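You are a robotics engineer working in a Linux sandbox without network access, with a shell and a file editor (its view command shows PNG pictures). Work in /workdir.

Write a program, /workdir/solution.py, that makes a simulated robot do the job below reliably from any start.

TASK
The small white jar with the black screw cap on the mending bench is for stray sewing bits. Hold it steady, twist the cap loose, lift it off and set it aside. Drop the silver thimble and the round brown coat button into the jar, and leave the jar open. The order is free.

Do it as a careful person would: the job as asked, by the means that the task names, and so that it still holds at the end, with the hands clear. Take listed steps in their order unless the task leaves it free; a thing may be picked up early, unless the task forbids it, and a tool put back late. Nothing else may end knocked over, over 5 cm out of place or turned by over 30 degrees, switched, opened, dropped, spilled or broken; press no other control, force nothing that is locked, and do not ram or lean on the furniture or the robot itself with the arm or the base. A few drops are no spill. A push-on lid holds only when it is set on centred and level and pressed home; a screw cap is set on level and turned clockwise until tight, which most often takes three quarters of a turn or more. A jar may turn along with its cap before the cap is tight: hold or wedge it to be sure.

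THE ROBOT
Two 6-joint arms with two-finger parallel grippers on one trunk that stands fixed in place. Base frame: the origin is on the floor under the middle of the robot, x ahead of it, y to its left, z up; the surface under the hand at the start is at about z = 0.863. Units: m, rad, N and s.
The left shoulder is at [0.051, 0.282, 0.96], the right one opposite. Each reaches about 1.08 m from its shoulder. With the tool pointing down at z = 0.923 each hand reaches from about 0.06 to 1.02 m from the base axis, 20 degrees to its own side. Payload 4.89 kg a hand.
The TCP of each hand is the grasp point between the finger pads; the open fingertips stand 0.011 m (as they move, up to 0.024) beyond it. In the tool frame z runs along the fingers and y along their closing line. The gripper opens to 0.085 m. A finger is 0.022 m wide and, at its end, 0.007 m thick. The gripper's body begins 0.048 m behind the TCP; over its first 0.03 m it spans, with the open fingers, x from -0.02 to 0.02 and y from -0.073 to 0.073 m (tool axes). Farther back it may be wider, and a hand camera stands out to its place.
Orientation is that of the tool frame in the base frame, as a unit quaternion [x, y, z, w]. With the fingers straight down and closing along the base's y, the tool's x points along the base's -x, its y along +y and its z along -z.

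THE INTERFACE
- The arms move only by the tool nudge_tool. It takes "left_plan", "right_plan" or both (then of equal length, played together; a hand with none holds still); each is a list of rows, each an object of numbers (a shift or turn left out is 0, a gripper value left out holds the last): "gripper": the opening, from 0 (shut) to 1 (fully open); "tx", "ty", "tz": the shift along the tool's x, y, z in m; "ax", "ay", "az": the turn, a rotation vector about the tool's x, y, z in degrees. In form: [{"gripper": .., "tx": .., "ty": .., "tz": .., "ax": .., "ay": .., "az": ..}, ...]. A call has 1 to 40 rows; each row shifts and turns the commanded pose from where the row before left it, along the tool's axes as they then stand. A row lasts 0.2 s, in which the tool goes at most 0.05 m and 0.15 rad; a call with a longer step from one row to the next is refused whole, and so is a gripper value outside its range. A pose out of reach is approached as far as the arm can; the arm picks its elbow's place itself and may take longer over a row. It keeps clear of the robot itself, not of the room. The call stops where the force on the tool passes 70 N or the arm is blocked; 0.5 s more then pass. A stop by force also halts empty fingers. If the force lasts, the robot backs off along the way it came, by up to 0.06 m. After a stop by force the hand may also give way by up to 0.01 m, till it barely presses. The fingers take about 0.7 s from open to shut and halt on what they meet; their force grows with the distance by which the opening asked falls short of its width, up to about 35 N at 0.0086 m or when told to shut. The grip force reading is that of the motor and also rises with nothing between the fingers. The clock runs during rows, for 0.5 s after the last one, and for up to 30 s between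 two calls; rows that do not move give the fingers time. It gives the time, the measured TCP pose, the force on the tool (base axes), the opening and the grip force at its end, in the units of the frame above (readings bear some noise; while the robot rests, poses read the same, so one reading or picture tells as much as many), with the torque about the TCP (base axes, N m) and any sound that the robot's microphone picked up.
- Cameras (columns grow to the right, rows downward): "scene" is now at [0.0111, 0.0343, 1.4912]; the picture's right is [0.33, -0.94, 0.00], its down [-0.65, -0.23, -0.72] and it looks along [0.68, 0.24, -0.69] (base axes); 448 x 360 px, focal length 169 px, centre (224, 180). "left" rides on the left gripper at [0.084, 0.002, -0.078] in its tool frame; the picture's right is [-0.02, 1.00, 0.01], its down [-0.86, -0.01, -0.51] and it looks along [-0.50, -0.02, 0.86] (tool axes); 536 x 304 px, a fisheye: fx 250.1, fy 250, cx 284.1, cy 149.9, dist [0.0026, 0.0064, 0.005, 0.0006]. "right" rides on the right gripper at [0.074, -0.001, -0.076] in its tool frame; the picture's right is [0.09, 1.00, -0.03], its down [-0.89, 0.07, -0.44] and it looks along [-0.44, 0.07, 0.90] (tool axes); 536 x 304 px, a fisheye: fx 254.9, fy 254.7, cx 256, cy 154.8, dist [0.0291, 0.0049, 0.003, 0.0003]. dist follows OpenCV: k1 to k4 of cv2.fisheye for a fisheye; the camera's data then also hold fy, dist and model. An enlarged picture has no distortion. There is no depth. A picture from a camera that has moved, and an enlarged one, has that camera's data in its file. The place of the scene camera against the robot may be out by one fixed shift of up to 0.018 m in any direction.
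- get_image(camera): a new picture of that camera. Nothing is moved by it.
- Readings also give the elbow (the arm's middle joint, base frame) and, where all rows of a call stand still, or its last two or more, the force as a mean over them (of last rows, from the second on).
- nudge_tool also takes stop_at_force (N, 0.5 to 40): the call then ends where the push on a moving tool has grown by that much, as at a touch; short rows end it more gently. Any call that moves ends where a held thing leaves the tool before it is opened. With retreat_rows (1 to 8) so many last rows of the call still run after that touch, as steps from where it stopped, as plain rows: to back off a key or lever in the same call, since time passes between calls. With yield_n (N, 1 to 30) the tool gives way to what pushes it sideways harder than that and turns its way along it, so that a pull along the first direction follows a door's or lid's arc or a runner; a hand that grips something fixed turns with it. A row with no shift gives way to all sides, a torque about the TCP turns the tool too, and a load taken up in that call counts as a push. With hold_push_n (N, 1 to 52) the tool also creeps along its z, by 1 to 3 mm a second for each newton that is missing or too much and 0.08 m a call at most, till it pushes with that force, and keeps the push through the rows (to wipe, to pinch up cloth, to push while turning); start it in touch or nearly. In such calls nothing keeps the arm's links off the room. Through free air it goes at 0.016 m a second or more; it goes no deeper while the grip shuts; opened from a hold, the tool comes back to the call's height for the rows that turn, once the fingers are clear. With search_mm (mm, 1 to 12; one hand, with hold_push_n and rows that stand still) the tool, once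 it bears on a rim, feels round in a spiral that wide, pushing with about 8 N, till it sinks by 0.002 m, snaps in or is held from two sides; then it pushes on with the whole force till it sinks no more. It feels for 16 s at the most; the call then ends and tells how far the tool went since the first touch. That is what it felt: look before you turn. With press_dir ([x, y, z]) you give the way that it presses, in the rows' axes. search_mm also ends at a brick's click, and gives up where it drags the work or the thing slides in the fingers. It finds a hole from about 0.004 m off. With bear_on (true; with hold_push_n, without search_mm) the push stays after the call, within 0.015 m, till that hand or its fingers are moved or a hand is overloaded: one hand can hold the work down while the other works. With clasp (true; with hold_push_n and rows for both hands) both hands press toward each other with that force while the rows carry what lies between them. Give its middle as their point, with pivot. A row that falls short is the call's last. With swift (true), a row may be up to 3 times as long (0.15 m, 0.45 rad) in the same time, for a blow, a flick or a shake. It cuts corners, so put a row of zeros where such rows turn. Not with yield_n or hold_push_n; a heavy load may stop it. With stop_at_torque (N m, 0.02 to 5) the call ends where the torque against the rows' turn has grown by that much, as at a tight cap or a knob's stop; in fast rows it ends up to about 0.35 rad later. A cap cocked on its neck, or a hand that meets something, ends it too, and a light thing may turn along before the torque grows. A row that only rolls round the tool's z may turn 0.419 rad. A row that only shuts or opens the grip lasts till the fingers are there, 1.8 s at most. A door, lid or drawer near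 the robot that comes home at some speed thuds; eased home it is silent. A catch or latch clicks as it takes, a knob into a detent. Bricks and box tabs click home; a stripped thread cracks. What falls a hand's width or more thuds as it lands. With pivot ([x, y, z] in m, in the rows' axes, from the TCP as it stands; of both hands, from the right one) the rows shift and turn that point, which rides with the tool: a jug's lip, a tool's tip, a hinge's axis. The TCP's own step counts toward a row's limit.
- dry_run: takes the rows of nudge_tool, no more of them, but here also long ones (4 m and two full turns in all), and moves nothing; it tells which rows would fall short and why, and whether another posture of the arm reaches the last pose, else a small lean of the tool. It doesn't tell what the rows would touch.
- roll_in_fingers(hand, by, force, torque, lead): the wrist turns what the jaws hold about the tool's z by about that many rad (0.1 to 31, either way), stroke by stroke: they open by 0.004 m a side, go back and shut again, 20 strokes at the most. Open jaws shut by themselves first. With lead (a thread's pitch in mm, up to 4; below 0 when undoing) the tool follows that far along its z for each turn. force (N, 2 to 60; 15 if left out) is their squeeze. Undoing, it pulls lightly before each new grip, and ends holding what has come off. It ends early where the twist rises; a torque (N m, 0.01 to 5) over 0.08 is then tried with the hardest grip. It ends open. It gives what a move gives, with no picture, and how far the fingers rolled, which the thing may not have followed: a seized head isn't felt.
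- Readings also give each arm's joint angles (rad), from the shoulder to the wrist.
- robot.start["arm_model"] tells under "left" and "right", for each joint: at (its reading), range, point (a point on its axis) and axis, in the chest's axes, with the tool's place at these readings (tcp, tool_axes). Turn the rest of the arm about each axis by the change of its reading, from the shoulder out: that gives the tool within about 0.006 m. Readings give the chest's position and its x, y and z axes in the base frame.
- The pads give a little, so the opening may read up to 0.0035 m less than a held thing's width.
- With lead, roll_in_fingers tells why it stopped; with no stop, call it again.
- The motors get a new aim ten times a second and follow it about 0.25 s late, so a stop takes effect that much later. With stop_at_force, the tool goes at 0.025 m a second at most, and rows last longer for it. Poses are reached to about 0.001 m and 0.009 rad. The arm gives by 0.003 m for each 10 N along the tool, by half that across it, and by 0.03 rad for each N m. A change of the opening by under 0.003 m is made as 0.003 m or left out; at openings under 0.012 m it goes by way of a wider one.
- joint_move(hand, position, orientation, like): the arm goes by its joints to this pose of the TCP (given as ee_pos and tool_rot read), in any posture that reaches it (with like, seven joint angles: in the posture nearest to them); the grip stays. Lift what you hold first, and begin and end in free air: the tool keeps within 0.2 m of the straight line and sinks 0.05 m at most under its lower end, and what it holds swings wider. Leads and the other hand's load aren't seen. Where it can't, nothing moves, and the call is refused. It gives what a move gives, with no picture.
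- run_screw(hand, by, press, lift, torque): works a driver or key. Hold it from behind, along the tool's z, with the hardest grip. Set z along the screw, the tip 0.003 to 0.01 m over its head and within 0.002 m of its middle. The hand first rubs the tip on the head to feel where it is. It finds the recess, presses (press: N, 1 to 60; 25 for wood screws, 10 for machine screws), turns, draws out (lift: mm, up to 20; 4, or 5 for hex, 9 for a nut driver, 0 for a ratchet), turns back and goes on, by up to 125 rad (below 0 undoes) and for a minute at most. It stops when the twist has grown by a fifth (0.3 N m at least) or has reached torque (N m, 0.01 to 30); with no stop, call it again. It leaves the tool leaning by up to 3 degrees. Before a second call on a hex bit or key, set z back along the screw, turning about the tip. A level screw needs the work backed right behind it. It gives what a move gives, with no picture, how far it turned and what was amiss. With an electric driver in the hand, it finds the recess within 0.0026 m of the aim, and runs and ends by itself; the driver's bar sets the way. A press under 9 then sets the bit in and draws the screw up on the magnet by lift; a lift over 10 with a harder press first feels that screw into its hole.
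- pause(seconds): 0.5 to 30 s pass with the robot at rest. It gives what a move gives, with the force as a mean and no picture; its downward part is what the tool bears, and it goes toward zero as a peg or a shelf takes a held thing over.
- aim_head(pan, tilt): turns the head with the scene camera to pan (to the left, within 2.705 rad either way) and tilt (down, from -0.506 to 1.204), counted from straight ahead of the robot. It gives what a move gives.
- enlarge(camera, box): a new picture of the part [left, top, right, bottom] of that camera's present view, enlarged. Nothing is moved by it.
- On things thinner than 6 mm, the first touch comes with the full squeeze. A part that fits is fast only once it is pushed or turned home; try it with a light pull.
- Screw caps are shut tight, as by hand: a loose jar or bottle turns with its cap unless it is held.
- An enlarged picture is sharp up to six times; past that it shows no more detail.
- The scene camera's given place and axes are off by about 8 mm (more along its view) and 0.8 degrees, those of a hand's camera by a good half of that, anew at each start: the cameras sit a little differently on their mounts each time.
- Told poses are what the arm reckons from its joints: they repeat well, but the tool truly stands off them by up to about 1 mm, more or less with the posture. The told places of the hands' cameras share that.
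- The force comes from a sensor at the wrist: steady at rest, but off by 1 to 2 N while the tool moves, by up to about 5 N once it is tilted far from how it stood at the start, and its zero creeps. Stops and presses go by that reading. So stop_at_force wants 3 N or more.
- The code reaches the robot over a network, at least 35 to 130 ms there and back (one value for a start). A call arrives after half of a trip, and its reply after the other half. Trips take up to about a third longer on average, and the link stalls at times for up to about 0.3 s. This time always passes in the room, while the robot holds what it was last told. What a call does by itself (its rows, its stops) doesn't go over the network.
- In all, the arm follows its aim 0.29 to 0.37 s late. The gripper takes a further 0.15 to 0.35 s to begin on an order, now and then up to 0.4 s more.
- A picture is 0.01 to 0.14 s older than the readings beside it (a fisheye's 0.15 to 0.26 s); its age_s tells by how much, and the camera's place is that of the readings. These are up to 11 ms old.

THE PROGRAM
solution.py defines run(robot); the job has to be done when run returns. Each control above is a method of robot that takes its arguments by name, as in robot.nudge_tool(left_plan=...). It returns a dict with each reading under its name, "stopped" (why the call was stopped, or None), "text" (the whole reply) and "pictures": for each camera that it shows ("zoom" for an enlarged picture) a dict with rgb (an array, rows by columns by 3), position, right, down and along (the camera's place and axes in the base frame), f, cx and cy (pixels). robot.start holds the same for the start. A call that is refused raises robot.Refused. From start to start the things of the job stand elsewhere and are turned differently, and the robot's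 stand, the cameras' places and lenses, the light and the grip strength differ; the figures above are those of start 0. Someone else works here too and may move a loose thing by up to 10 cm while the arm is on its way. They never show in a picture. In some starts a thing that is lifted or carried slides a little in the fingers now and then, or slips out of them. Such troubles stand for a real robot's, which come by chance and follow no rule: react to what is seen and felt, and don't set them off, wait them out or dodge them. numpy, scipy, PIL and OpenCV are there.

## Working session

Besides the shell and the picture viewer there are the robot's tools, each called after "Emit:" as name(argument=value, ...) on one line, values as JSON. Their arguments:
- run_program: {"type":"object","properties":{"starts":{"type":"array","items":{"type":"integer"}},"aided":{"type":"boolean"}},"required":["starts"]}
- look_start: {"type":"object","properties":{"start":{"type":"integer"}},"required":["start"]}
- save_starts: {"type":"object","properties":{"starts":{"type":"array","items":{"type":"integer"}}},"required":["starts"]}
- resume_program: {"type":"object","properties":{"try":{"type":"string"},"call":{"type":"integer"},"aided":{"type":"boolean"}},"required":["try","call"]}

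Start 0 reads:
time: 0.0
left_ee_pos: [0.4989, 0.2551, 1.2142]
left_tool_rot: [0.0, 1.0, 0.0, 0.0]
left_wrist_force: [0.0, 0.0, 0.0]
left_torque: [0.0, 0.0, 0.0]
left_gripper_width: 0.0852
left_gripper_force: 0.0
left_joint angles: [0.068, -0.084, 0.0, 1.468, 1.384, 1.571, 0.07]
left_elbow: [0.024, 0.4149, 1.383]
right_ee_pos: [0.3778, -0.0855, 1.244]
right_tool_rot: [0.0, 1.0, -0.001, 0.0]
right_wrist_force: [0.0, 0.0, 0.0]
right_torque: [0.0, 0.0, 0.0]
right_gripper_width: 0.0852
right_gripper_force: 0.1
right_joint angles: [0.517, -0.086, 0.0, 1.391, 1.306, 1.571, 0.517]
right_elbow: [0.025, -0.4321, 1.3829]
chest position: [0.0001, -0.0, 0.96]
chest axes: [[1.0, -0.0001, 0.0], [0.0001, 1.0, 0.0], [0.0, 0.0, 1.0]]
head pan, tilt: [0.339, 0.763]
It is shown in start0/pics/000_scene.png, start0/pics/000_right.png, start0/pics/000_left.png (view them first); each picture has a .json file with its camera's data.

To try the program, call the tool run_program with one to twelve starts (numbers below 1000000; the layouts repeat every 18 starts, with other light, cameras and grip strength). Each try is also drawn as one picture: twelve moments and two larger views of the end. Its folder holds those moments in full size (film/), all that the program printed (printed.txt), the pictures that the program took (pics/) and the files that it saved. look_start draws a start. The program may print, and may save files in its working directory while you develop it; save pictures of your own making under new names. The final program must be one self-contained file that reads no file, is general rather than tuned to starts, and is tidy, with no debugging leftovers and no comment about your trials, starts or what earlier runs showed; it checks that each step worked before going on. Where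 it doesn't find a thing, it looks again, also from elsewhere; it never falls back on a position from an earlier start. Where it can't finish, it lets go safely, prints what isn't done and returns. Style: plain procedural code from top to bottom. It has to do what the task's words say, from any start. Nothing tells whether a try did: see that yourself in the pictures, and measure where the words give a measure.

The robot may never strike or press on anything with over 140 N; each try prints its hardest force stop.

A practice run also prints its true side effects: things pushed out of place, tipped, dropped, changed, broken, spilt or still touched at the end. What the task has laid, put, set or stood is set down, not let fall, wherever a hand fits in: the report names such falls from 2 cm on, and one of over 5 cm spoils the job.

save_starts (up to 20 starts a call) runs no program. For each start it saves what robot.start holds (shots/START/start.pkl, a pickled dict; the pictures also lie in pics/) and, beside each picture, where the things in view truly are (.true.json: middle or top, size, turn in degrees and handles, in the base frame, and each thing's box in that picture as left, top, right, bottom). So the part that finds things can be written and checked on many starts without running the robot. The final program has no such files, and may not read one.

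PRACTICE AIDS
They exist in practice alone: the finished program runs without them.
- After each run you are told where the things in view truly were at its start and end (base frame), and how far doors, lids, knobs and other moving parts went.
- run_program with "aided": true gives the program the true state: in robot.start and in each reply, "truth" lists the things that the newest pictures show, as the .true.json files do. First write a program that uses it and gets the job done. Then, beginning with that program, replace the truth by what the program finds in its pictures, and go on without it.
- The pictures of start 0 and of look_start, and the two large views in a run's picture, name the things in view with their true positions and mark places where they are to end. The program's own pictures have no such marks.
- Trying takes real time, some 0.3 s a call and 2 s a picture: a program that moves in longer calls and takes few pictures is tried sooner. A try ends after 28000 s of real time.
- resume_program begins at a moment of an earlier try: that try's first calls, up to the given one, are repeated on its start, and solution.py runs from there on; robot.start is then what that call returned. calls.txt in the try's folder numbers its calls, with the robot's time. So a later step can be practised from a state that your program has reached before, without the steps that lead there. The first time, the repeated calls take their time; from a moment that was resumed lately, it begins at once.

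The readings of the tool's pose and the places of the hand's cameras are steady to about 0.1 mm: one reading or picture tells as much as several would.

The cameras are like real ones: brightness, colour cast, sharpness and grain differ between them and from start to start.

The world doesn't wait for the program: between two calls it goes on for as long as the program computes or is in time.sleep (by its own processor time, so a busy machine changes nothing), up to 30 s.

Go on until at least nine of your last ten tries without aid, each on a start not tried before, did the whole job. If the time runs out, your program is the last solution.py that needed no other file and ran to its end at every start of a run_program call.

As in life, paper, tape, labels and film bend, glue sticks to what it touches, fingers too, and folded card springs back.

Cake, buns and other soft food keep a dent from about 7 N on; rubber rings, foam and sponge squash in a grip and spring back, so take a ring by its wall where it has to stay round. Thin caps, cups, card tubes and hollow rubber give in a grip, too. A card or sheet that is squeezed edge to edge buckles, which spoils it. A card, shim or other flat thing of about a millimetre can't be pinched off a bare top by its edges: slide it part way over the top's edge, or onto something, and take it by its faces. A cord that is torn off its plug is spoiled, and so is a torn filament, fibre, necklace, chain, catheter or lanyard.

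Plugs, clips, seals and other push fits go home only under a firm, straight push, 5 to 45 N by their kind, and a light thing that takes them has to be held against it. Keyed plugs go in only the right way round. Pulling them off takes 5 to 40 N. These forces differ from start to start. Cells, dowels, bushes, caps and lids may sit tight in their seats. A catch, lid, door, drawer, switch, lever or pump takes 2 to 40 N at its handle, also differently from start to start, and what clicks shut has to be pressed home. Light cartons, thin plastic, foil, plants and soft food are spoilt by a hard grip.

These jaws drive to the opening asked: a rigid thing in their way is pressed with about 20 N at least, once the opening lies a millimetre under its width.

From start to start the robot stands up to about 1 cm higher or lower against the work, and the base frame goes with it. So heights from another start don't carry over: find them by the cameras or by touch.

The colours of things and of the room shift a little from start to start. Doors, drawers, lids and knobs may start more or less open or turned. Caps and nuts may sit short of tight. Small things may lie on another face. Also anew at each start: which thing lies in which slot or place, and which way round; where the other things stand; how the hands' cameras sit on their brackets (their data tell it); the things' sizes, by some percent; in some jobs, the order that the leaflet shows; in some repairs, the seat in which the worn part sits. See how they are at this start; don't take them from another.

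```bash
cd /workdir && ls -laR . | head -50 && cat start0/pics/*.json && nproc && free -g && python3 -c "import cv2, scipy, numpy; print(cv2.__version__, scipy.__version__, numpy.__version__)"
```

```text
.:
total 16
drwxr-xr-x  4 agent agent 4096 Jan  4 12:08 .
drwxr-xr-x 22 root  root  4096 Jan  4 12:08 ..
drwxr-xr-x  2 agent agent 4096 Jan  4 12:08 pics
drwxr-xr-x  3 agent agent 4096 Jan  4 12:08 start0

./pics:
total 8
drwxr-xr-x 2 agent agent 4096 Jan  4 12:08 .
drwxr-xr-x 4 agent agent 4096 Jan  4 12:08 ..

./start0:
total 12
drwxr-xr-x 3 agent agent 4096 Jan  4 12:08 .
drwxr-xr-x 4 agent agent 4096 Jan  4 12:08 ..
drwxr-xr-x 2 agent agent 4096 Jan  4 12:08 pics

./start0/pics:
total 848
drwxr-xr-x 2 agent agent   4096 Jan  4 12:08 .
drwxr-xr-x 3 agent agent   4096 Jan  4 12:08 ..
-rw-r--r-- 1 agent agent    274 Jan  1  1970 000_left.json
-rw-r--r-- 1 agent agent 276563 Jan  1  1970 000_left.png
-rw-r--r-- 1 agent agent    271 Jan  1  1970 000_right.json
-rw-r--r-- 1 agent agent 277326 Jan  1  1970 000_right.png
-rw-r--r-- 1 agent agent    196 Jan  1  1970 000_scene.json
-rw-r--r-- 1 agent agent 287789 Jan  1  1970 000_scene.png
{"position": [0.4151, 0.2577, 1.2932], "right": [0.0211, 0.9997, -0.0075], "down": [0.8633, -0.0145, 0.5045], "along": [0.5043, -0.0172, -0.8633], "f": 250.1, "cx": 284.1, "cy": 149.9, "fy": 250.0, "dist": [0.0026, 0.0064, 0.005, 0.0006], "model": "fisheye", "age_s": 0.245}{"position": [0.303, -0.0871, 1.3203], "right": [-0.0897, 0.9956, 0.0296], "down": [0.8944, 0.0675, 0.4421], "along": [0.4381, 0.0661, -0.8965], "f": 254.9, "cx": 256.0, "cy": 154.8, "fy": 254.7, "dist": [0.0291, 0.0049, 0.003, 0.0003], "model": "fisheye", "age_s": 0.17}{"position": [0.0111, 0.0343, 1.4912], "right": [0.3328, -0.943, 0.0], "down": [-0.6512, -0.2299, -0.7232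], "along": [0.682, 0.2407, -0.6906], "f": 168.9, "cx": 224.0, "cy": 180.0, "age_s": 0.073}2
               total        used        free      shared  buff/cache   available
Mem:               3           0           3           0           0           3
Swap:              0           0           0
4.12.0 1.16.1 2.3.5
```

View /workdir/start0/pics/000_scene.png

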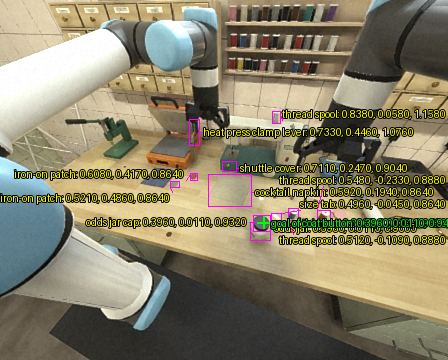

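View /workdir/start0/pics/000_right.png

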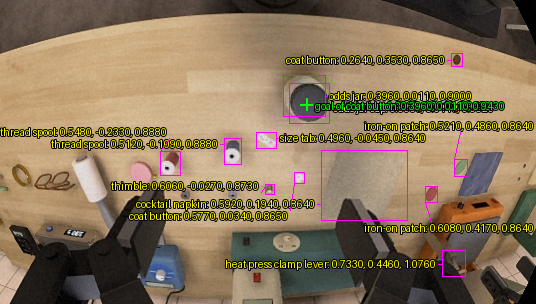

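View /workdir/start0/pics/000_left.png

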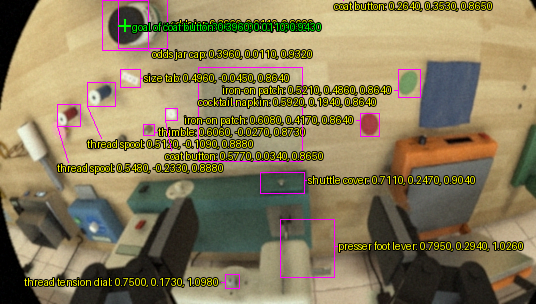

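Emit:
save_starts(starts=[0,1,2,3,4,5,6,7,8,9,10,11,12,13,14,15,16,17])

```text
shots/0: start.pkl, pics/000_scene.true.json, pics/000_right.true.json, pics/000_left.true.json
shots/1: start.pkl, pics/000_scene.true.json, pics/000_right.true.json, pics/000_left.true.json
shots/2: start.pkl, pics/000_scene.true.json, pics/000_right.true.json, pics/000_left.true.json
shots/3: start.pkl, pics/000_scene.true.json, pics/000_right.true.json, pics/000_left.true.json
shots/4: start.pkl, pics/000_scene.true.json, pics/000_right.true.json, pics/000_left.true.json
shots/5: start.pkl, pics/000_scene.true.json, pics/000_right.true.json, pics/000_left.true.json
shots/6: start.pkl, pics/000_scene.true.json, pics/000_right.true.json, pics/000_left.true.json
shots/7: start.pkl, pics/000_scene.true.json, pics/000_right.true.json, pics/000_left.true.json
shots/8: start.pkl, pics/000_scene.true.json, pics/000_right.true.json, pics/000_left.true.json
shots/9: start.pkl, pics/000_scene.true.json, pics/000_right.true.json, pics/000_left.true.json
shots/10: start.pkl, pics/000_scene.true.json, pics/000_right.true.json, pics/000_left.true.json
shots/11: start.pkl, pics/000_scene.true.json, pics/000_right.true.json, pics/000_left.true.json
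shots/12: start.pkl, pics/000_scene.true.json, pics/000_right.true.json, pics/000_left.true.json
shots/13: start.pkl, pics/000_scene.true.json, pics/000_right.true.json, pics/000_left.true.json
shots/14: start.pkl, pics/000_scene.true.json, pics/000_right.true.json, pics/000_left.true.json
shots/15: start.pkl, pics/000_scene.true.json, pics/000_right.true.json, pics/000_left.true.json
shots/16: start.pkl, pics/000_scene.true.json, pics/000_right.true.json, pics/000_left.true.json
shots/17: start.pkl, pics/000_scene.true.json, pics/000_right.true.json, pics/000_left.true.json
```

```bash
cd /workdir && ls shots/0 shots/0/pics && cat shots/0/pics/000_right.true.json && python3 -c "
import pickle
d=pickle.load(open('shots/0/start.pkl','rb'))
for k,v in d.items():
    if k=='pictures':
        for c,p in v.items(): print(c,{a:(b if a!='rgb' else b.shape) for a,b in p.items()})
    else: print(k,':',v)
"
```

```text
shots/0:
pics
start.pkl

shots/0/pics:
000_left.json
000_left.png
000_left.true.json
000_right.json
000_right.png
000_right.true.json
000_scene.json
000_scene.png
000_scene.true.json
{"time_s": 0.0, "things": [{"name": "odds jar", "centre": [0.396, 0.011, 0.9], "size": [0.072, 0.072, 0.073], "yaw": -174.0, "tilt": 0, "foot_top_z": [0.863, 0.936], "box": [283, 75, 325, 116]}, {"name": "thimble", "centre": [0.606, -0.027, 0.873], "size": [0.018, 0.018, 0.019], "yaw": -161.0, "tilt": 0, "foot_top_z": [0.863, 0.882], "box": [265, 184, 274, 194]}, {"name": "coat button", "centre": [0.264, 0.353, 0.865], "size": [0.024, 0.023, 0.003], "yaw": 66.0, "tilt": 0, "foot_top_z": [0.863, 0.866], "box": [451, 53, 462, 66]}, {"name": "thread tension dial", "centre": [0.75, 0.173, 1.098], "handles": [[0.747, 0.173, 1.098]], "moves": "turns", "axis": [1.0, 0.09, 0.0], "pivot": [0.757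, 0.174, 1.098], "now": 90.0, "shut_open": [0.0, 180.0]}, {"name": "odds jar cap", "centre": [0.396, 0.011, 0.932], "size": [0.061, 0.061, 0.015], "yaw": -174.0, "tilt": 0, "foot_top_z": [0.925, 0.94], "box": [289, 83, 329, 123]}, {"name": "heat press clamp lever", "centre": [0.733, 0.446, 1.076], "handles": [[0.734, 0.434, 1.113]], "moves": "turns", "axis": [1.0, 0.09, 0.0], "pivot": [0.731, 0.47, 0.989], "now": 100.0, "shut_open": [0.0, 100.0], "box": [442, 250, 465, 276]}, {"name": "presser foot lever", "centre": [0.795, 0.294, 1.026], "handles": [[0.794, 0.318, 1.052]], "moves": "slides", "axis": [0.0, 0.0, -1.0], "now": 0.0002, "shut_open": [0.0, 0.015]}, {"name": "cocktail napkin", "centre": [0.592, 0.194, 0.864], "corners": [[0.68, 0.108, 0.864], [0.676, 0.285, 0.864], [0.499, 0.283, 0.864], [0.503, 0.106, 0.864]], "top_z": 0.865, "own_corners": [[0.499, 0.283, 0.864], [0.503, 0.106, 0.864], [0.68, 0.108, 0.864], [0.676, 0.285, 0.864]], "lies_open": 1.0, "box": [321, 150, 407, 220]}, {"name": "shuttle cover", "centre": [0.711, 0.247, 0.904], "handles": [[0.7, 0.246, 0.919]], "moves": "turns", "axis": [0.09, -1.0, 0.0], "pivot": [0.711, 0.247, 0.877], "now": -0.0, "shut_open": [0.0, 80.0]}, {"name": "thread spool", "centre": [0.512, -0.109, 0.888], "size": [0.03, 0.03, 0.05], "yaw": -137.0, "tilt": 0, "foot_top_z": [0.863, 0.913], "box": [224, 138, 241, 164]}, {"name": "thread spool", "centre": [0.838, 0.058, 1.158], "size": [0.03, 0.03, 0.05], "yaw": -175.0, "tilt": 0, "foot_top_z": [1.133, 1.183]}, {"name": "size tab", "centre": [0.496, -0.045, 0.864], "size": [0.04, 0.016, 0.001], "yaw": -120.0, "tilt": 0, "foot_top_z": [0.863, 0.864], "box": [256, 132, 276, 148]}, {"name": "iron-on patch", "centre": [0.608, 0.417, 0.864], "size": [0.05, 0.037, 0.002], "yaw": -161.0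, "tilt": 0, "foot_top_z": [0.863, 0.865], "box": [425, 186, 437, 202]}, {"name": "iron-on patch", "centre": [0.521, 0.486, 0.864], "size": [0.05, 0.037, 0.002], "yaw": 160.0, "tilt": 0, "foot_top_z": [0.863, 0.865], "box": [454, 159, 467, 176]}, {"name": "coat button", "centre": [0.577, 0.034, 0.865], "size": [0.024, 0.023, 0.003], "yaw": -175.0, "tilt": 0, "foot_top_z": [0.863, 0.866], "box": [294, 172, 304, 183]}, {"name": "thread spool", "centre": [0.548, -0.233, 0.888], "size": [0.03, 0.03, 0.05], "yaw": -132.0, "tilt": 0, "foot_top_z": [0.863, 0.913], "box": [160, 151, 180, 175]}]}stopped : None
text : time: 0.0
left_ee_pos: [0.4989, 0.2551, 1.2142]
left_tool_rot: [0.0, 1.0, 0.0, 0.0]
left_wrist_force: [0.0, 0.0, 0.0]
left_torque: [0.0, 0.0, 0.0]
left_gripper_width: 0.0852
left_gripper_force: 0.0
left_joint angles: [0.068, -0.084, 0.0, 1.468, 1.384, 1.571, 0.07]
left_elbow: [0.024, 0.4149, 1.383]
right_ee_pos: [0.3778, -0.0855, 1.244]
right_tool_rot: [0.0, 1.0, -0.001, 0.0]
right_wrist_force: [0.0, 0.0, 0.0]
right_torque: [0.0, 0.0, 0.0]
right_gripper_width: 0.0852
right_gripper_force: 0.1
right_joint angles: [0.517, -0.086, 0.0, 1.391, 1.306, 1.571, 0.517]
right_elbow: [0.025, -0.4321, 1.3829]
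chest position: [0.0001, -0.0, 0.96]
chest axes: [[1.0, -0.0001, 0.0], [0.0001, 1.0, 0.0], [0.0, 0.0, 1.0]]
head pan, tilt: [0.339, 0.763]
time : 0.0
left_ee_pos : [0.4989, 0.2551, 1.2142]
left_tool_rot : [0.0, 1.0, 0.0, 0.0]
left_wrist_force : [0.0, 0.0, 0.0]
left_torque : [0.0, 0.0, 0.0]
left_gripper_width : 0.0852
left_gripper_force : 0.0
left_joint angles : [0.068, -0.084, 0.0, 1.468, 1.384, 1.571, 0.07]
left_elbow : [0.024, 0.4149, 1.383]
right_ee_pos : [0.3778, -0.0855, 1.244]
right_tool_rot : [0.0, 1.0, -0.001, 0.0]
right_wrist_force : [0.0, 0.0, 0.0]
right_torque : [0.0, 0.0, 0.0]
right_gripper_width : 0.0852
right_gripper_force : 0.1
right_joint angles : [0.517, -0.086, 0.0, 1.391, 1.306, 1.571, 0.517]
right_elbow : [0.025, -0.4321, 1.3829]
chest position : [0.0001, -0.0, 0.96]
chest axes : [[1.0, -0.0001, 0.0], [0.0001, 1.0, 0.0], [0.0, 0.0, 1.0]]
head pan, tilt : [0.339, 0.763]
scene {'position': array([0.0111, 0.0343, 1.4912]), 'right': array([ 0.3328, -0.943 ,  0.    ]), 'down': array([-0.6512, -0.2299, -0.7232]), 'along': array([ 0.682 ,  0.2407, -0.6906]), 'f': 168.9, 'cx': 224.0, 'cy': 180.0, 'age_s': 0.073, 'rgb': (360, 448, 3)}
right {'position': array([ 0.303 , -0.0871,  1.3203]), 'right': array([-0.0897,  0.9956,  0.0296]), 'down': array([0.8944, 0.0675, 0.4421]), 'along': array([ 0.4381,  0.0661, -0.8965]), 'f': 254.9, 'cx': 256.0, 'cy': 154.8, 'fy': 254.7, 'dist': array([0.0291, 0.0049, 0.003 , 0.0003]), 'model': 'fisheye', 'age_s': 0.17, 'rgb': (304, 536, 3)}
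left {'position': array([0.4151, 0.2577, 1.2932]), 'right': array([ 0.0211,  0.9997, -0.0075]), 'down': array([ 0.8633, -0.0145,  0.5045]), 'along': array([ 0.5043, -0.0172, -0.8633]), 'f': 250.1, 'cx': 284.1, 'cy': 149.9, 'fy': 250.0, 'dist': array([0.0026, 0.0064, 0.005 , 0.0006]), 'model': 'fisheye', 'age_s': 0.245, 'rgb': (304, 536, 3)}
arm_model : {'left': {'at': [0.06894, -0.08465, 0.0, 1.46869, 1.38422, 1.57027, 0.06894], 'range': [[-2.96706, 2.96706], [-1.65806, 1.95477], [0.0, 0.0], [0.03491, 2.86234], [-1.15192, 4.76475], [-2.96706, 2.96706], [-3.05433, 3.05433]], 'point': [[0.06, 0.42, 0.0], [0.0505, 0.2823, 0.0], [0.0505, 0.2823, 0.0], [0.0237, 0.4155, 0.4235], [0.408, 0.389, 0.4963], [0.3992, 0.2623, 0.4963], [0.499, 0.2553, 0.3963]], 'axis': [[0.0, 0.0, -1.0], [0.0688, 0.9976, 0.0], [0.0, 0.0, 0.0], [0.0688, 0.9976, 0.0], [-0.0688, -0.9976, 0.0], [0.9976, -0.0688, 0.0001], [-0.0001, 0.0005, 1.0]], 'slides': [False, False, False, False, False, False, False], 'tcp': [0.499, 0.2553, 0.2542], 'tool_axes': [[-1.0, -0.0001, -0.0001], [-0.0001, 1.0, -0.0005], [0.0001, -0.0005, -1.0]]}, 'right': {'at': [0.51644, -0.08552, 0.0, 1.3912, 1.30463, 1.57132, 0.51609], 'range': [[-2.96706, 2.96706], [-1.65806, 1.95477], [0.0, 0.0], [0.03491, 2.86234], [-1.15192, 4.76475], [-2.96706, 2.96706], [-3.05433, 3.05433]], 'point': [[0.06, -0.42, 0.0], [-0.0081, -0.3, 0.0], [-0.0081, -0.3, 0.0], [0.025, -0.4318, 0.4234], [0.354, -0.245, 0.5262], [0.2913, -0.1346, 0.5262], [0.3782, -0.0853, 0.4261]], 'axis': [[0.0, 0.0, 1.0], [-0.4937, 0.8696, 0.0], [0.0, 0.0, 0.0], [-0.4937, 0.8696, 0.0], [0.4937, -0.8696, 0.0], [-0.8696, -0.4937, 0.001], [-0.0006, -0.0009, -1.0]], 'slides': [False, False, False, False, False, False, False], 'tcp': [0.3781, -0.0854, 0.284], 'tool_axes': [[-1.0, -0.0003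, 0.0006], [-0.0003, 1.0, -0.0009], [-0.0006, -0.0009, -1.0]]}}
```

```bash
cd /workdir && mkdir -p dev && cat > dev/summ.py <<'E'
import pickle,json,sys,numpy as np
for s in map(int,sys.argv[1:]):
    d=pickle.load(open(f'shots/{s}/start.pkl','rb'))
    print('== start',s,'L',d['left_ee_pos'],d['left_tool_rot'],'R',d['right_ee_pos'],d['right_tool_rot'],'head',d['head pan, tilt'])
    seen={}
    for c in ('scene','left','right'):
        t=json.load(open(f'shots/{s}/pics/000_{c}.true.json'))
        for th in t['things']:
            k=(th['name'],tuple(th['centre']))
            seen.setdefault(k,[th,''])
            if 'box' in th: seen[k][1]+=c[0]
    for k,(th,c) in sorted(seen.items()):
        if th['name'] in('odds jar','odds jar cap','thimble','coat button') :
            print('  ',th['name'],th['centre'],th.get('size'),th.get('tilt'),th.get('foot_top_z'),c)
    print('   others',sorted(set(k[0] for k in seen)))
E
python3 dev/summ.py $(seq 0 17)
```

```text
== start 0 L [0.4989, 0.2551, 1.2142] [0.0, 1.0, 0.0, 0.0] R [0.3778, -0.0855, 1.244] [0.0, 1.0, -0.001, 0.0] head [0.339, 0.763]
   coat button [0.264, 0.353, 0.865] [0.024, 0.023, 0.003] 0 [0.863, 0.866] lr
   coat button [0.577, 0.034, 0.865] [0.024, 0.023, 0.003] 0 [0.863, 0.866] lr
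   odds jar [0.396, 0.011, 0.9] [0.072, 0.072, 0.073] 0 [0.863, 0.936] slr
   odds jar cap [0.396, 0.011, 0.932] [0.061, 0.061, 0.015] 0 [0.925, 0.94] slr
   thimble [0.606, -0.027, 0.873] [0.018, 0.018, 0.019] 0 [0.863, 0.882] lr
   others ['coat button', 'cocktail napkin', 'heat press clamp lever', 'iron-on patch', 'odds jar', 'odds jar cap', 'presser foot lever', 'shuttle cover', 'size tab', 'thimble', 'thread spool', 'thread tension dial']
== start 1 L [0.4516, 0.1445, 1.2013] [0.0, 1.0, 0.0, 0.0] R [0.5209, -0.2068, 1.1977] [0.0, 1.0, 0.0, 0.0] head [0.042, 0.955]
   coat button [0.387, 0.013, 0.853] [0.024, 0.023, 0.003] 0 [0.852, 0.855] slr
   odds jar [0.32, -0.022, 0.888] [0.072, 0.072, 0.073] 0 [0.852, 0.925] slr
   odds jar cap [0.32, -0.022, 0.921] [0.061, 0.061, 0.015] 0 [0.913, 0.928] slr
   thimble [0.383, -0.026, 0.861] [0.018, 0.018, 0.019] 0 [0.852, 0.871] lr
   others ['bobbin winder', 'coat button', 'cocktail napkin', 'empty bobbin', 'odds jar', 'odds jar cap', 'sewing machine handwheel', 'sewing machine power switch', 'sewing machine run switch', 'size tab', 'thimble', 'thread spool', 'thread tension dial']
== start 2 L [0.5093, 0.2347, 1.2302] [0.001, 1.0, 0.0, 0.001] R [0.4469, -0.1577, 1.2431] [0.0, 1.0, 0.0, 0.0] head [0.183, 1.103]
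   coat button [0.393, 0.176, 0.855] [0.024, 0.023, 0.003] 0 [0.853, 0.856] lr
   odds jar [0.269, -0.008, 0.89] [0.072, 0.072, 0.073] 0 [0.853, 0.926] slr
   odds jar cap [0.269, -0.008, 0.922] [0.061, 0.061, 0.015] 0 [0.915, 0.93] slr
   thimble [0.434, -0.161, 0.863] [0.019, 0.019, 0.02] 0 [0.853, 0.873] lr
   others ['bobbin winder', 'coat button', 'cocktail napkin', 'heat press clamp lever', 'iron-on patch', 'odds jar', 'odds jar cap', 'presser foot lever', 'sewing machine handwheel', 'sewing machine run switch', 'shuttle cover', 'thimble', 'thread spool']
== start 3 L [0.5232, 0.3675, 1.1828] [0.0, 1.0, 0.0, 0.0] R [0.461, -0.1107, 1.1906] [0.0, 1.0, 0.0, 0.0] head [0.056, 1.199]
   coat button [0.355, 0.365, 0.856] [0.024, 0.023, 0.003] 0 [0.854, 0.857] lr
   odds jar [0.277, 0.038, 0.891] [0.072, 0.072, 0.073] 0 [0.854, 0.927] slr
   odds jar cap [0.277, 0.038, 0.923] [0.061, 0.061, 0.015] 0 [0.916, 0.931] slr
   thimble [0.372, -0.263, 0.864] [0.019, 0.019, 0.02] 0 [0.854, 0.874] r
   others ['bobbin winder', 'coat button', 'empty bobbin', 'heat press clamp lever', 'heat press dial', 'iron-on patch', 'needle bar', 'odds jar', 'odds jar cap', 'presser foot lever', 'sewing machine run switch', 'size tab', 'thimble', 'thread spool']
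== start 4 L [0.5272, 0.1908, 1.1558] [0.0, 1.0, 0.0, 0.0] R [0.4334, -0.1926, 1.2364] [0.0, 1.0, 0.001, 0.001] head [0.344, 1.133]
   coat button [0.304, 0.064, 0.855] [0.024, 0.023, 0.003] 0 [0.853, 0.856] lr
   odds jar [0.233, 0.037, 0.89] [0.072, 0.072, 0.073] 0 [0.853, 0.926] slr
   thimble [0.344, -0.121, 0.863] [0.018, 0.018, 0.018] 0 [0.853, 0.872] lr
   others ['bobbin winder', 'coat button', 'cocktail napkin', 'heat press clamp lever', 'iron-on patch', 'needle bar', 'odds jar', 'presser foot lever', 'sewing machine', 'sewing machine run switch', 'shuttle cover', 'stitch count dial', 'thimble', 'thread spool', 'thread tension dial']
== start 5 L [0.3799, 0.0803, 1.2245] [0.0, 1.0, 0.0, 0.0] R [0.4878, -0.276, 1.225] [0.0, 1.0, 0.0, 0.0] head [-0.099, 1.002]
   coat button [0.464, 0.232, 0.857] [0.024, 0.023, 0.003] 0 [0.856, 0.859] lr
   odds jar [0.614, -0.111, 0.892] [0.072, 0.072, 0.073] 0 [0.856, 0.929] slr
   odds jar cap [0.614, -0.111, 0.925] [0.061, 0.061, 0.015] 0 [0.917, 0.932] slr
   thimble [0.7, -0.251, 0.866] [0.019, 0.019, 0.02] 0 [0.856, 0.876] lr
   others ['coat button', 'odds jar', 'odds jar cap', 'thimble']
== start 6 L [0.3828, 0.0643, 1.2621] [0.0, 1.0, 0.0, 0.0] R [0.5118, -0.3442, 1.245] [0.0, 1.0, 0.0, 0.001] head [0.122, 0.873]
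   coat button [0.454, 0.116, 0.87] [0.024, 0.023, 0.003] 0 [0.868, 0.871] lr
   coat button [0.531, -0.152, 0.87] [0.024, 0.023, 0.003] 0 [0.868, 0.871] lr
   odds jar [0.373, -0.112, 0.905] [0.072, 0.072, 0.073] 0 [0.868, 0.941] slr
   odds jar cap [0.373, -0.112, 0.937] [0.061, 0.061, 0.015] 0 [0.93, 0.945] slr
   thimble [0.449, -0.123, 0.878] [0.019, 0.019, 0.02] 0 [0.868, 0.888] lr
   others ['bobbin winder', 'coat button', 'empty bobbin', 'odds jar', 'odds jar cap', 'sewing machine handwheel', 'sewing machine power switch', 'sewing machine run switch', 'sewing tape measure', 'size tab', 'thimble', 'thread spool']
== start 7 L [0.467, 0.0828, 1.1554] [0.0, 1.0, 0.0, 0.001] R [0.5751, -0.3244, 1.1936] [0.0, 1.0, 0.0, 0.0] head [-0.089, 0.895]
   coat button [0.417, 0.138, 0.869] [0.024, 0.023, 0.003] 0 [0.868, 0.871] lr
   coat button [0.57, -0.042, 0.869] [0.024, 0.023, 0.003] 0 [0.868, 0.871] lr
   odds jar [0.387, -0.043, 0.904] [0.072, 0.072, 0.073] 0 [0.868, 0.941] slr
   odds jar cap [0.387, -0.043, 0.937] [0.061, 0.061, 0.015] 0 [0.929, 0.944] slr
   thimble [0.46, -0.266, 0.877] [0.018, 0.018, 0.019] 0 [0.868, 0.887] lr
   others ['bobbin winder', 'coat button', 'cocktail napkin', 'empty bobbin', 'odds jar', 'odds jar cap', 'sewing machine handwheel', 'sewing machine run switch', 'sewing tape measure', 'shuttle cover', 'thimble', 'thread spool', 'thread tension dial']
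== start 8 L [0.5394, 0.1522, 1.1688] [0.001, 1.0, 0.0, 0.0] R [0.5007, -0.2517, 1.2316] [0.0, 1.0, 0.0, 0.0] head [-0.031, 1.087]
   coat button [0.305, -0.037, 0.861] [0.024, 0.023, 0.003] 0 [0.86, 0.863] slr
   coat button [0.549, 0.025, 0.861] [0.024, 0.023, 0.003] 0 [0.86, 0.863] slr
   odds jar [0.393, -0.001, 0.896] [0.072, 0.072, 0.073] 0 [0.86, 0.933] slr
   odds jar cap [0.393, -0.001, 0.929] [0.061, 0.061, 0.015] 0 [0.921, 0.936] slr
   thimble [0.327, -0.191, 0.87] [0.019, 0.019, 0.02] 0 [0.86, 0.88] slr
   others ['bobbin winder', 'coat button', 'cocktail napkin', 'heat press clamp lever', 'needle bar', 'odds jar', 'odds jar cap', 'presser foot lever', 'sewing machine', 'sewing machine handwheel', 'sewing machine run switch', 'shuttle cover', 'stitch count dial', 'thimble', 'thread tension dial']
== start 9 L [0.4924, 0.2679, 1.1809] [0.001, 1.0, 0.0, 0.001] R [0.5106, -0.2303, 1.2066] [0.0, 1.0, 0.0, 0.001] head [0.161, 1.065]
   coat button [0.3, 0.296, 0.869] [0.024, 0.023, 0.003] 0 [0.868, 0.871] slr
   odds jar [0.364, 0.016, 0.904] [0.072, 0.072, 0.073] 0 [0.868, 0.941] slr
   odds jar cap [0.364, 0.016, 0.937] [0.061, 0.061, 0.015] 0 [0.929, 0.944] slr
   thimble [0.447, -0.209, 0.877] [0.018, 0.018, 0.019] 0 [0.868, 0.887] slr
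   others ['bobbin winder', 'coat button', 'cocktail napkin', 'empty bobbin', 'heat press clamp lever', 'needle bar', 'odds jar', 'odds jar cap', 'presser foot lever', 'sewing machine handwheel', 'sewing tape measure', 'shuttle cover', 'thimble', 'thread spool', 'thread tension dial']
== start 10 L [0.5227, 0.2046, 1.1427] [-0.001, 1.0, -0.001, 0.001] R [0.5543, -0.3048, 1.1795] [0.0, 1.0, 0.0, 0.0] head [-0.066, 0.969]
   coat button [0.51, 0.066, 0.852] [0.024, 0.023, 0.003] 0 [0.85, 0.853] lr
   odds jar [0.597, -0.014, 0.887] [0.072, 0.072, 0.073] 0 [0.85, 0.923] slr
   odds jar cap [0.597, -0.014, 0.919] [0.061, 0.061, 0.015] 0 [0.912, 0.927] slr
   thimble [0.665, -0.075, 0.86] [0.018, 0.018, 0.019] 0 [0.85, 0.87] r
   others ['coat button', 'cocktail napkin', 'empty bobbin', 'heat press clamp lever', 'iron-on patch', 'lint roller', 'odds jar', 'odds jar cap', 'sewing tape measure', 'shuttle cover', 'size tab', 'thimble', 'thread spool']
== start 11 L [0.5403, 0.1491, 1.157] [0.0, 1.0, 0.0, 0.0] R [0.4306, -0.1978, 1.2537] [-0.001, 1.0, 0.001, -0.001] head [0.086, 0.838]
   coat button [0.384, 0.023, 0.868] [0.024, 0.023, 0.003] 0 [0.867, 0.87] slr
   odds jar [0.399, -0.039, 0.903] [0.072, 0.072, 0.073] 0 [0.867, 0.94] slr
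   odds jar cap [0.399, -0.039, 0.936] [0.061, 0.061, 0.015] 0 [0.928, 0.943] slr
   thimble [0.569, -0.109, 0.877] [0.019, 0.019, 0.02] 0 [0.867, 0.887] lr
   others ['bobbin winder', 'coat button', 'cocktail napkin', 'heat press clamp lever', 'iron-on patch', 'needle bar', 'odds jar', 'odds jar cap', 'presser foot lever', 'sewing machine', 'sewing machine run switch', 'shuttle cover', 'stitch count dial', 'thimble', 'thread spool', 'thread tension dial']
== start 12 L [0.5446, 0.3292, 1.2103] [-0.001, 1.0, 0.0, 0.001] R [0.4354, -0.1888, 1.2284] [0.0, 1.0, 0.0, 0.001] head [-0.04, 1.065]
   coat button [0.475, 0.206, 0.871] [0.024, 0.023, 0.003] 0 [0.869, 0.872] lr
   odds jar [0.289, -0.006, 0.906] [0.072, 0.072, 0.073] 0 [0.869, 0.942] slr
   odds jar cap [0.289, -0.006, 0.938] [0.061, 0.061, 0.015] 0 [0.931, 0.946] slr
   thimble [0.37, -0.106, 0.879] [0.018, 0.018, 0.019] 0 [0.869, 0.888] lr
   others ['bobbin winder', 'coat button', 'empty bobbin', 'heat press clamp lever', 'heat press dial', 'iron-on patch', 'odds jar', 'odds jar cap', 'presser foot lever', 'sewing machine handwheel', 'sewing machine run switch', 'sewing tape measure', 'thimble', 'thread spool']
== start 13 L [0.4587, 0.1194, 1.2177] [0.001, 1.0, 0.0, 0.0] R [0.4722, -0.3023, 1.2385] [0.0, 1.0, 0.0, 0.0] head [0.101, 0.675]
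   coat button [0.542, 0.19, 0.856] [0.024, 0.023, 0.003] 0 [0.854, 0.857] lr
   odds jar [0.649, -0.082, 0.891] [0.072, 0.072, 0.073] 0 [0.854, 0.927] slr
   odds jar cap [0.649, -0.082, 0.923] [0.061, 0.061, 0.015] 0 [0.916, 0.931] slr
   thimble [0.535, -0.183, 0.864] [0.019, 0.019, 0.019] 0 [0.854, 0.874] lr
   others ['coat button', 'odds jar', 'odds jar cap', 'thimble', 'thread spool']
== start 14 L [0.5205, 0.2082, 1.1812] [0.001, 1.0, 0.0, 0.0] R [0.515, -0.221, 1.1873] [0.001, 1.0, 0.0, 0.0] head [-0.049, 0.826]
   coat button [0.576, 0.358, 0.855] [0.024, 0.023, 0.003] 0 [0.853, 0.856] lr
   odds jar [0.639, 0.021, 0.89] [0.072, 0.072, 0.073] 0 [0.853, 0.926] slr
   odds jar cap [0.639, 0.021, 0.922] [0.061, 0.061, 0.015] 0 [0.915, 0.93] slr
   thimble [0.688, -0.341, 0.863] [0.018, 0.018, 0.019] 0 [0.853, 0.872] lr
   others ['coat button', 'odds jar', 'odds jar cap', 'size tab', 'thimble', 'thread spool']
== start 15 L [0.4541, 0.137, 1.1894] [0.0, 1.0, 0.0, 0.0] R [0.4454, -0.3403, 1.2193] [0.0, 1.0, 0.0, 0.0] head [-0.086, 1.185]
   coat button [0.284, 0.086, 0.853] [0.024, 0.023, 0.003] 0 [0.852, 0.855] slr
   coat button [0.404, -0.009, 0.853] [0.024, 0.023, 0.003] 0 [0.852, 0.855] lr
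   odds jar [0.239, -0.029, 0.888] [0.072, 0.072, 0.073] 0 [0.852, 0.925] slr
   odds jar cap [0.239, -0.029, 0.921] [0.061, 0.061, 0.015] 0 [0.913, 0.928] slr
   thimble [0.309, -0.261, 0.862] [0.019, 0.019, 0.02] 0 [0.852, 0.872] slr
   others ['bobbin winder', 'coat button', 'cocktail napkin', 'heat press clamp lever', 'lint roller', 'needle bar', 'odds jar', 'odds jar cap', 'presser foot lever', 'sewing tape measure', 'shuttle cover', 'thimble', 'thread spool', 'thread tension dial']
== start 16 L [0.5405, 0.1445, 1.154] [0.001, 1.0, 0.0, 0.0] R [0.542, -0.3598, 1.1378] [0.0, 1.0, 0.0, -0.001] head [0.145, 0.86]
   coat button [0.462, 0.027, 0.855] [0.024, 0.023, 0.003] 0 [0.854, 0.857] l
   odds jar [0.443, -0.064, 0.89] [0.072, 0.072, 0.073] 0 [0.854, 0.927] slr
   odds jar cap [0.443, -0.064, 0.923] [0.061, 0.061, 0.015] 0 [0.915, 0.93] slr
   thimble [0.659, -0.233, 0.864] [0.019, 0.019, 0.02] 0 [0.854, 0.874] lr
   others ['coat button', 'cocktail napkin', 'empty bobbin', 'label text dial', 'lint roller', 'needle bar', 'odds jar', 'odds jar cap', 'presser foot lever', 'sewing machine handwheel', 'sewing tape measure', 'shuttle cover', 'thimble', 'thread spool', 'thread tension dial']
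== start 17 L [0.5091, 0.235, 1.2255] [0.0, 1.0, 0.0, 0.001] R [0.4817, -0.2863, 1.2436] [0.0, 1.0, 0.0, 0.001] head [0.113, 1.201]
   coat button [0.338, 0.167, 0.866] [0.024, 0.023, 0.003] 0 [0.864, 0.867] lr
   odds jar [0.294, -0.033, 0.901] [0.072, 0.072, 0.073] 0 [0.864, 0.937] slr
   thimble [0.323, -0.154, 0.874] [0.019, 0.019, 0.02] 0 [0.864, 0.884] lr
   others ['bobbin winder', 'coat button', 'cocktail napkin', 'empty bobbin', 'heat press clamp lever', 'iron-on patch', 'odds jar', 'presser foot lever', 'sewing machine handwheel', 'sewing machine run switch', 'thimble', 'thread spool']
```

```bash
cd /workdir && cat > dev/mont.py <<'E'
import sys,cv2,numpy as np
out=sys.argv[1]; cols=int(sys.argv[2]); sc=float(sys.argv[3]); fs=sys.argv[4:]
ims=[cv2.imread(f) for f in fs]
ims=[cv2.resize(i,None,fx=sc,fy=sc,interpolation=cv2.INTER_CUBIC if sc>1 else cv2.INTER_AREA) for i in ims]
h=max(i.shape[0] for i in ims); w=max(i.shape[1] for i in ims)
rows=(len(ims)+cols-1)//cols
M=np.zeros((rows*h,cols*w,3),np.uint8)
for k,(i,f) in enumerate(zip(ims,fs)):
    y,x=(k//cols)*h,(k%cols)*w
    M[y:y+i.shape[0],x:x+i.shape[1]]=i
    cv2.putText(M,f[-34:],(x+3,y+12),0,0.4,(0,255,255),1)
cv2.imwrite(out,M)
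E
python3 dev/mont.py dev/m1.png 3 1.4 shots/{0,1,2,3,4,5,6,7,8}/pics/000_scene.png;python3 dev/mont.py dev/m2.png 3 1.4 shots/{9,10,11,12,13,14,15,16,17}/pics/000_scene.png
```

```text
(no output)
```

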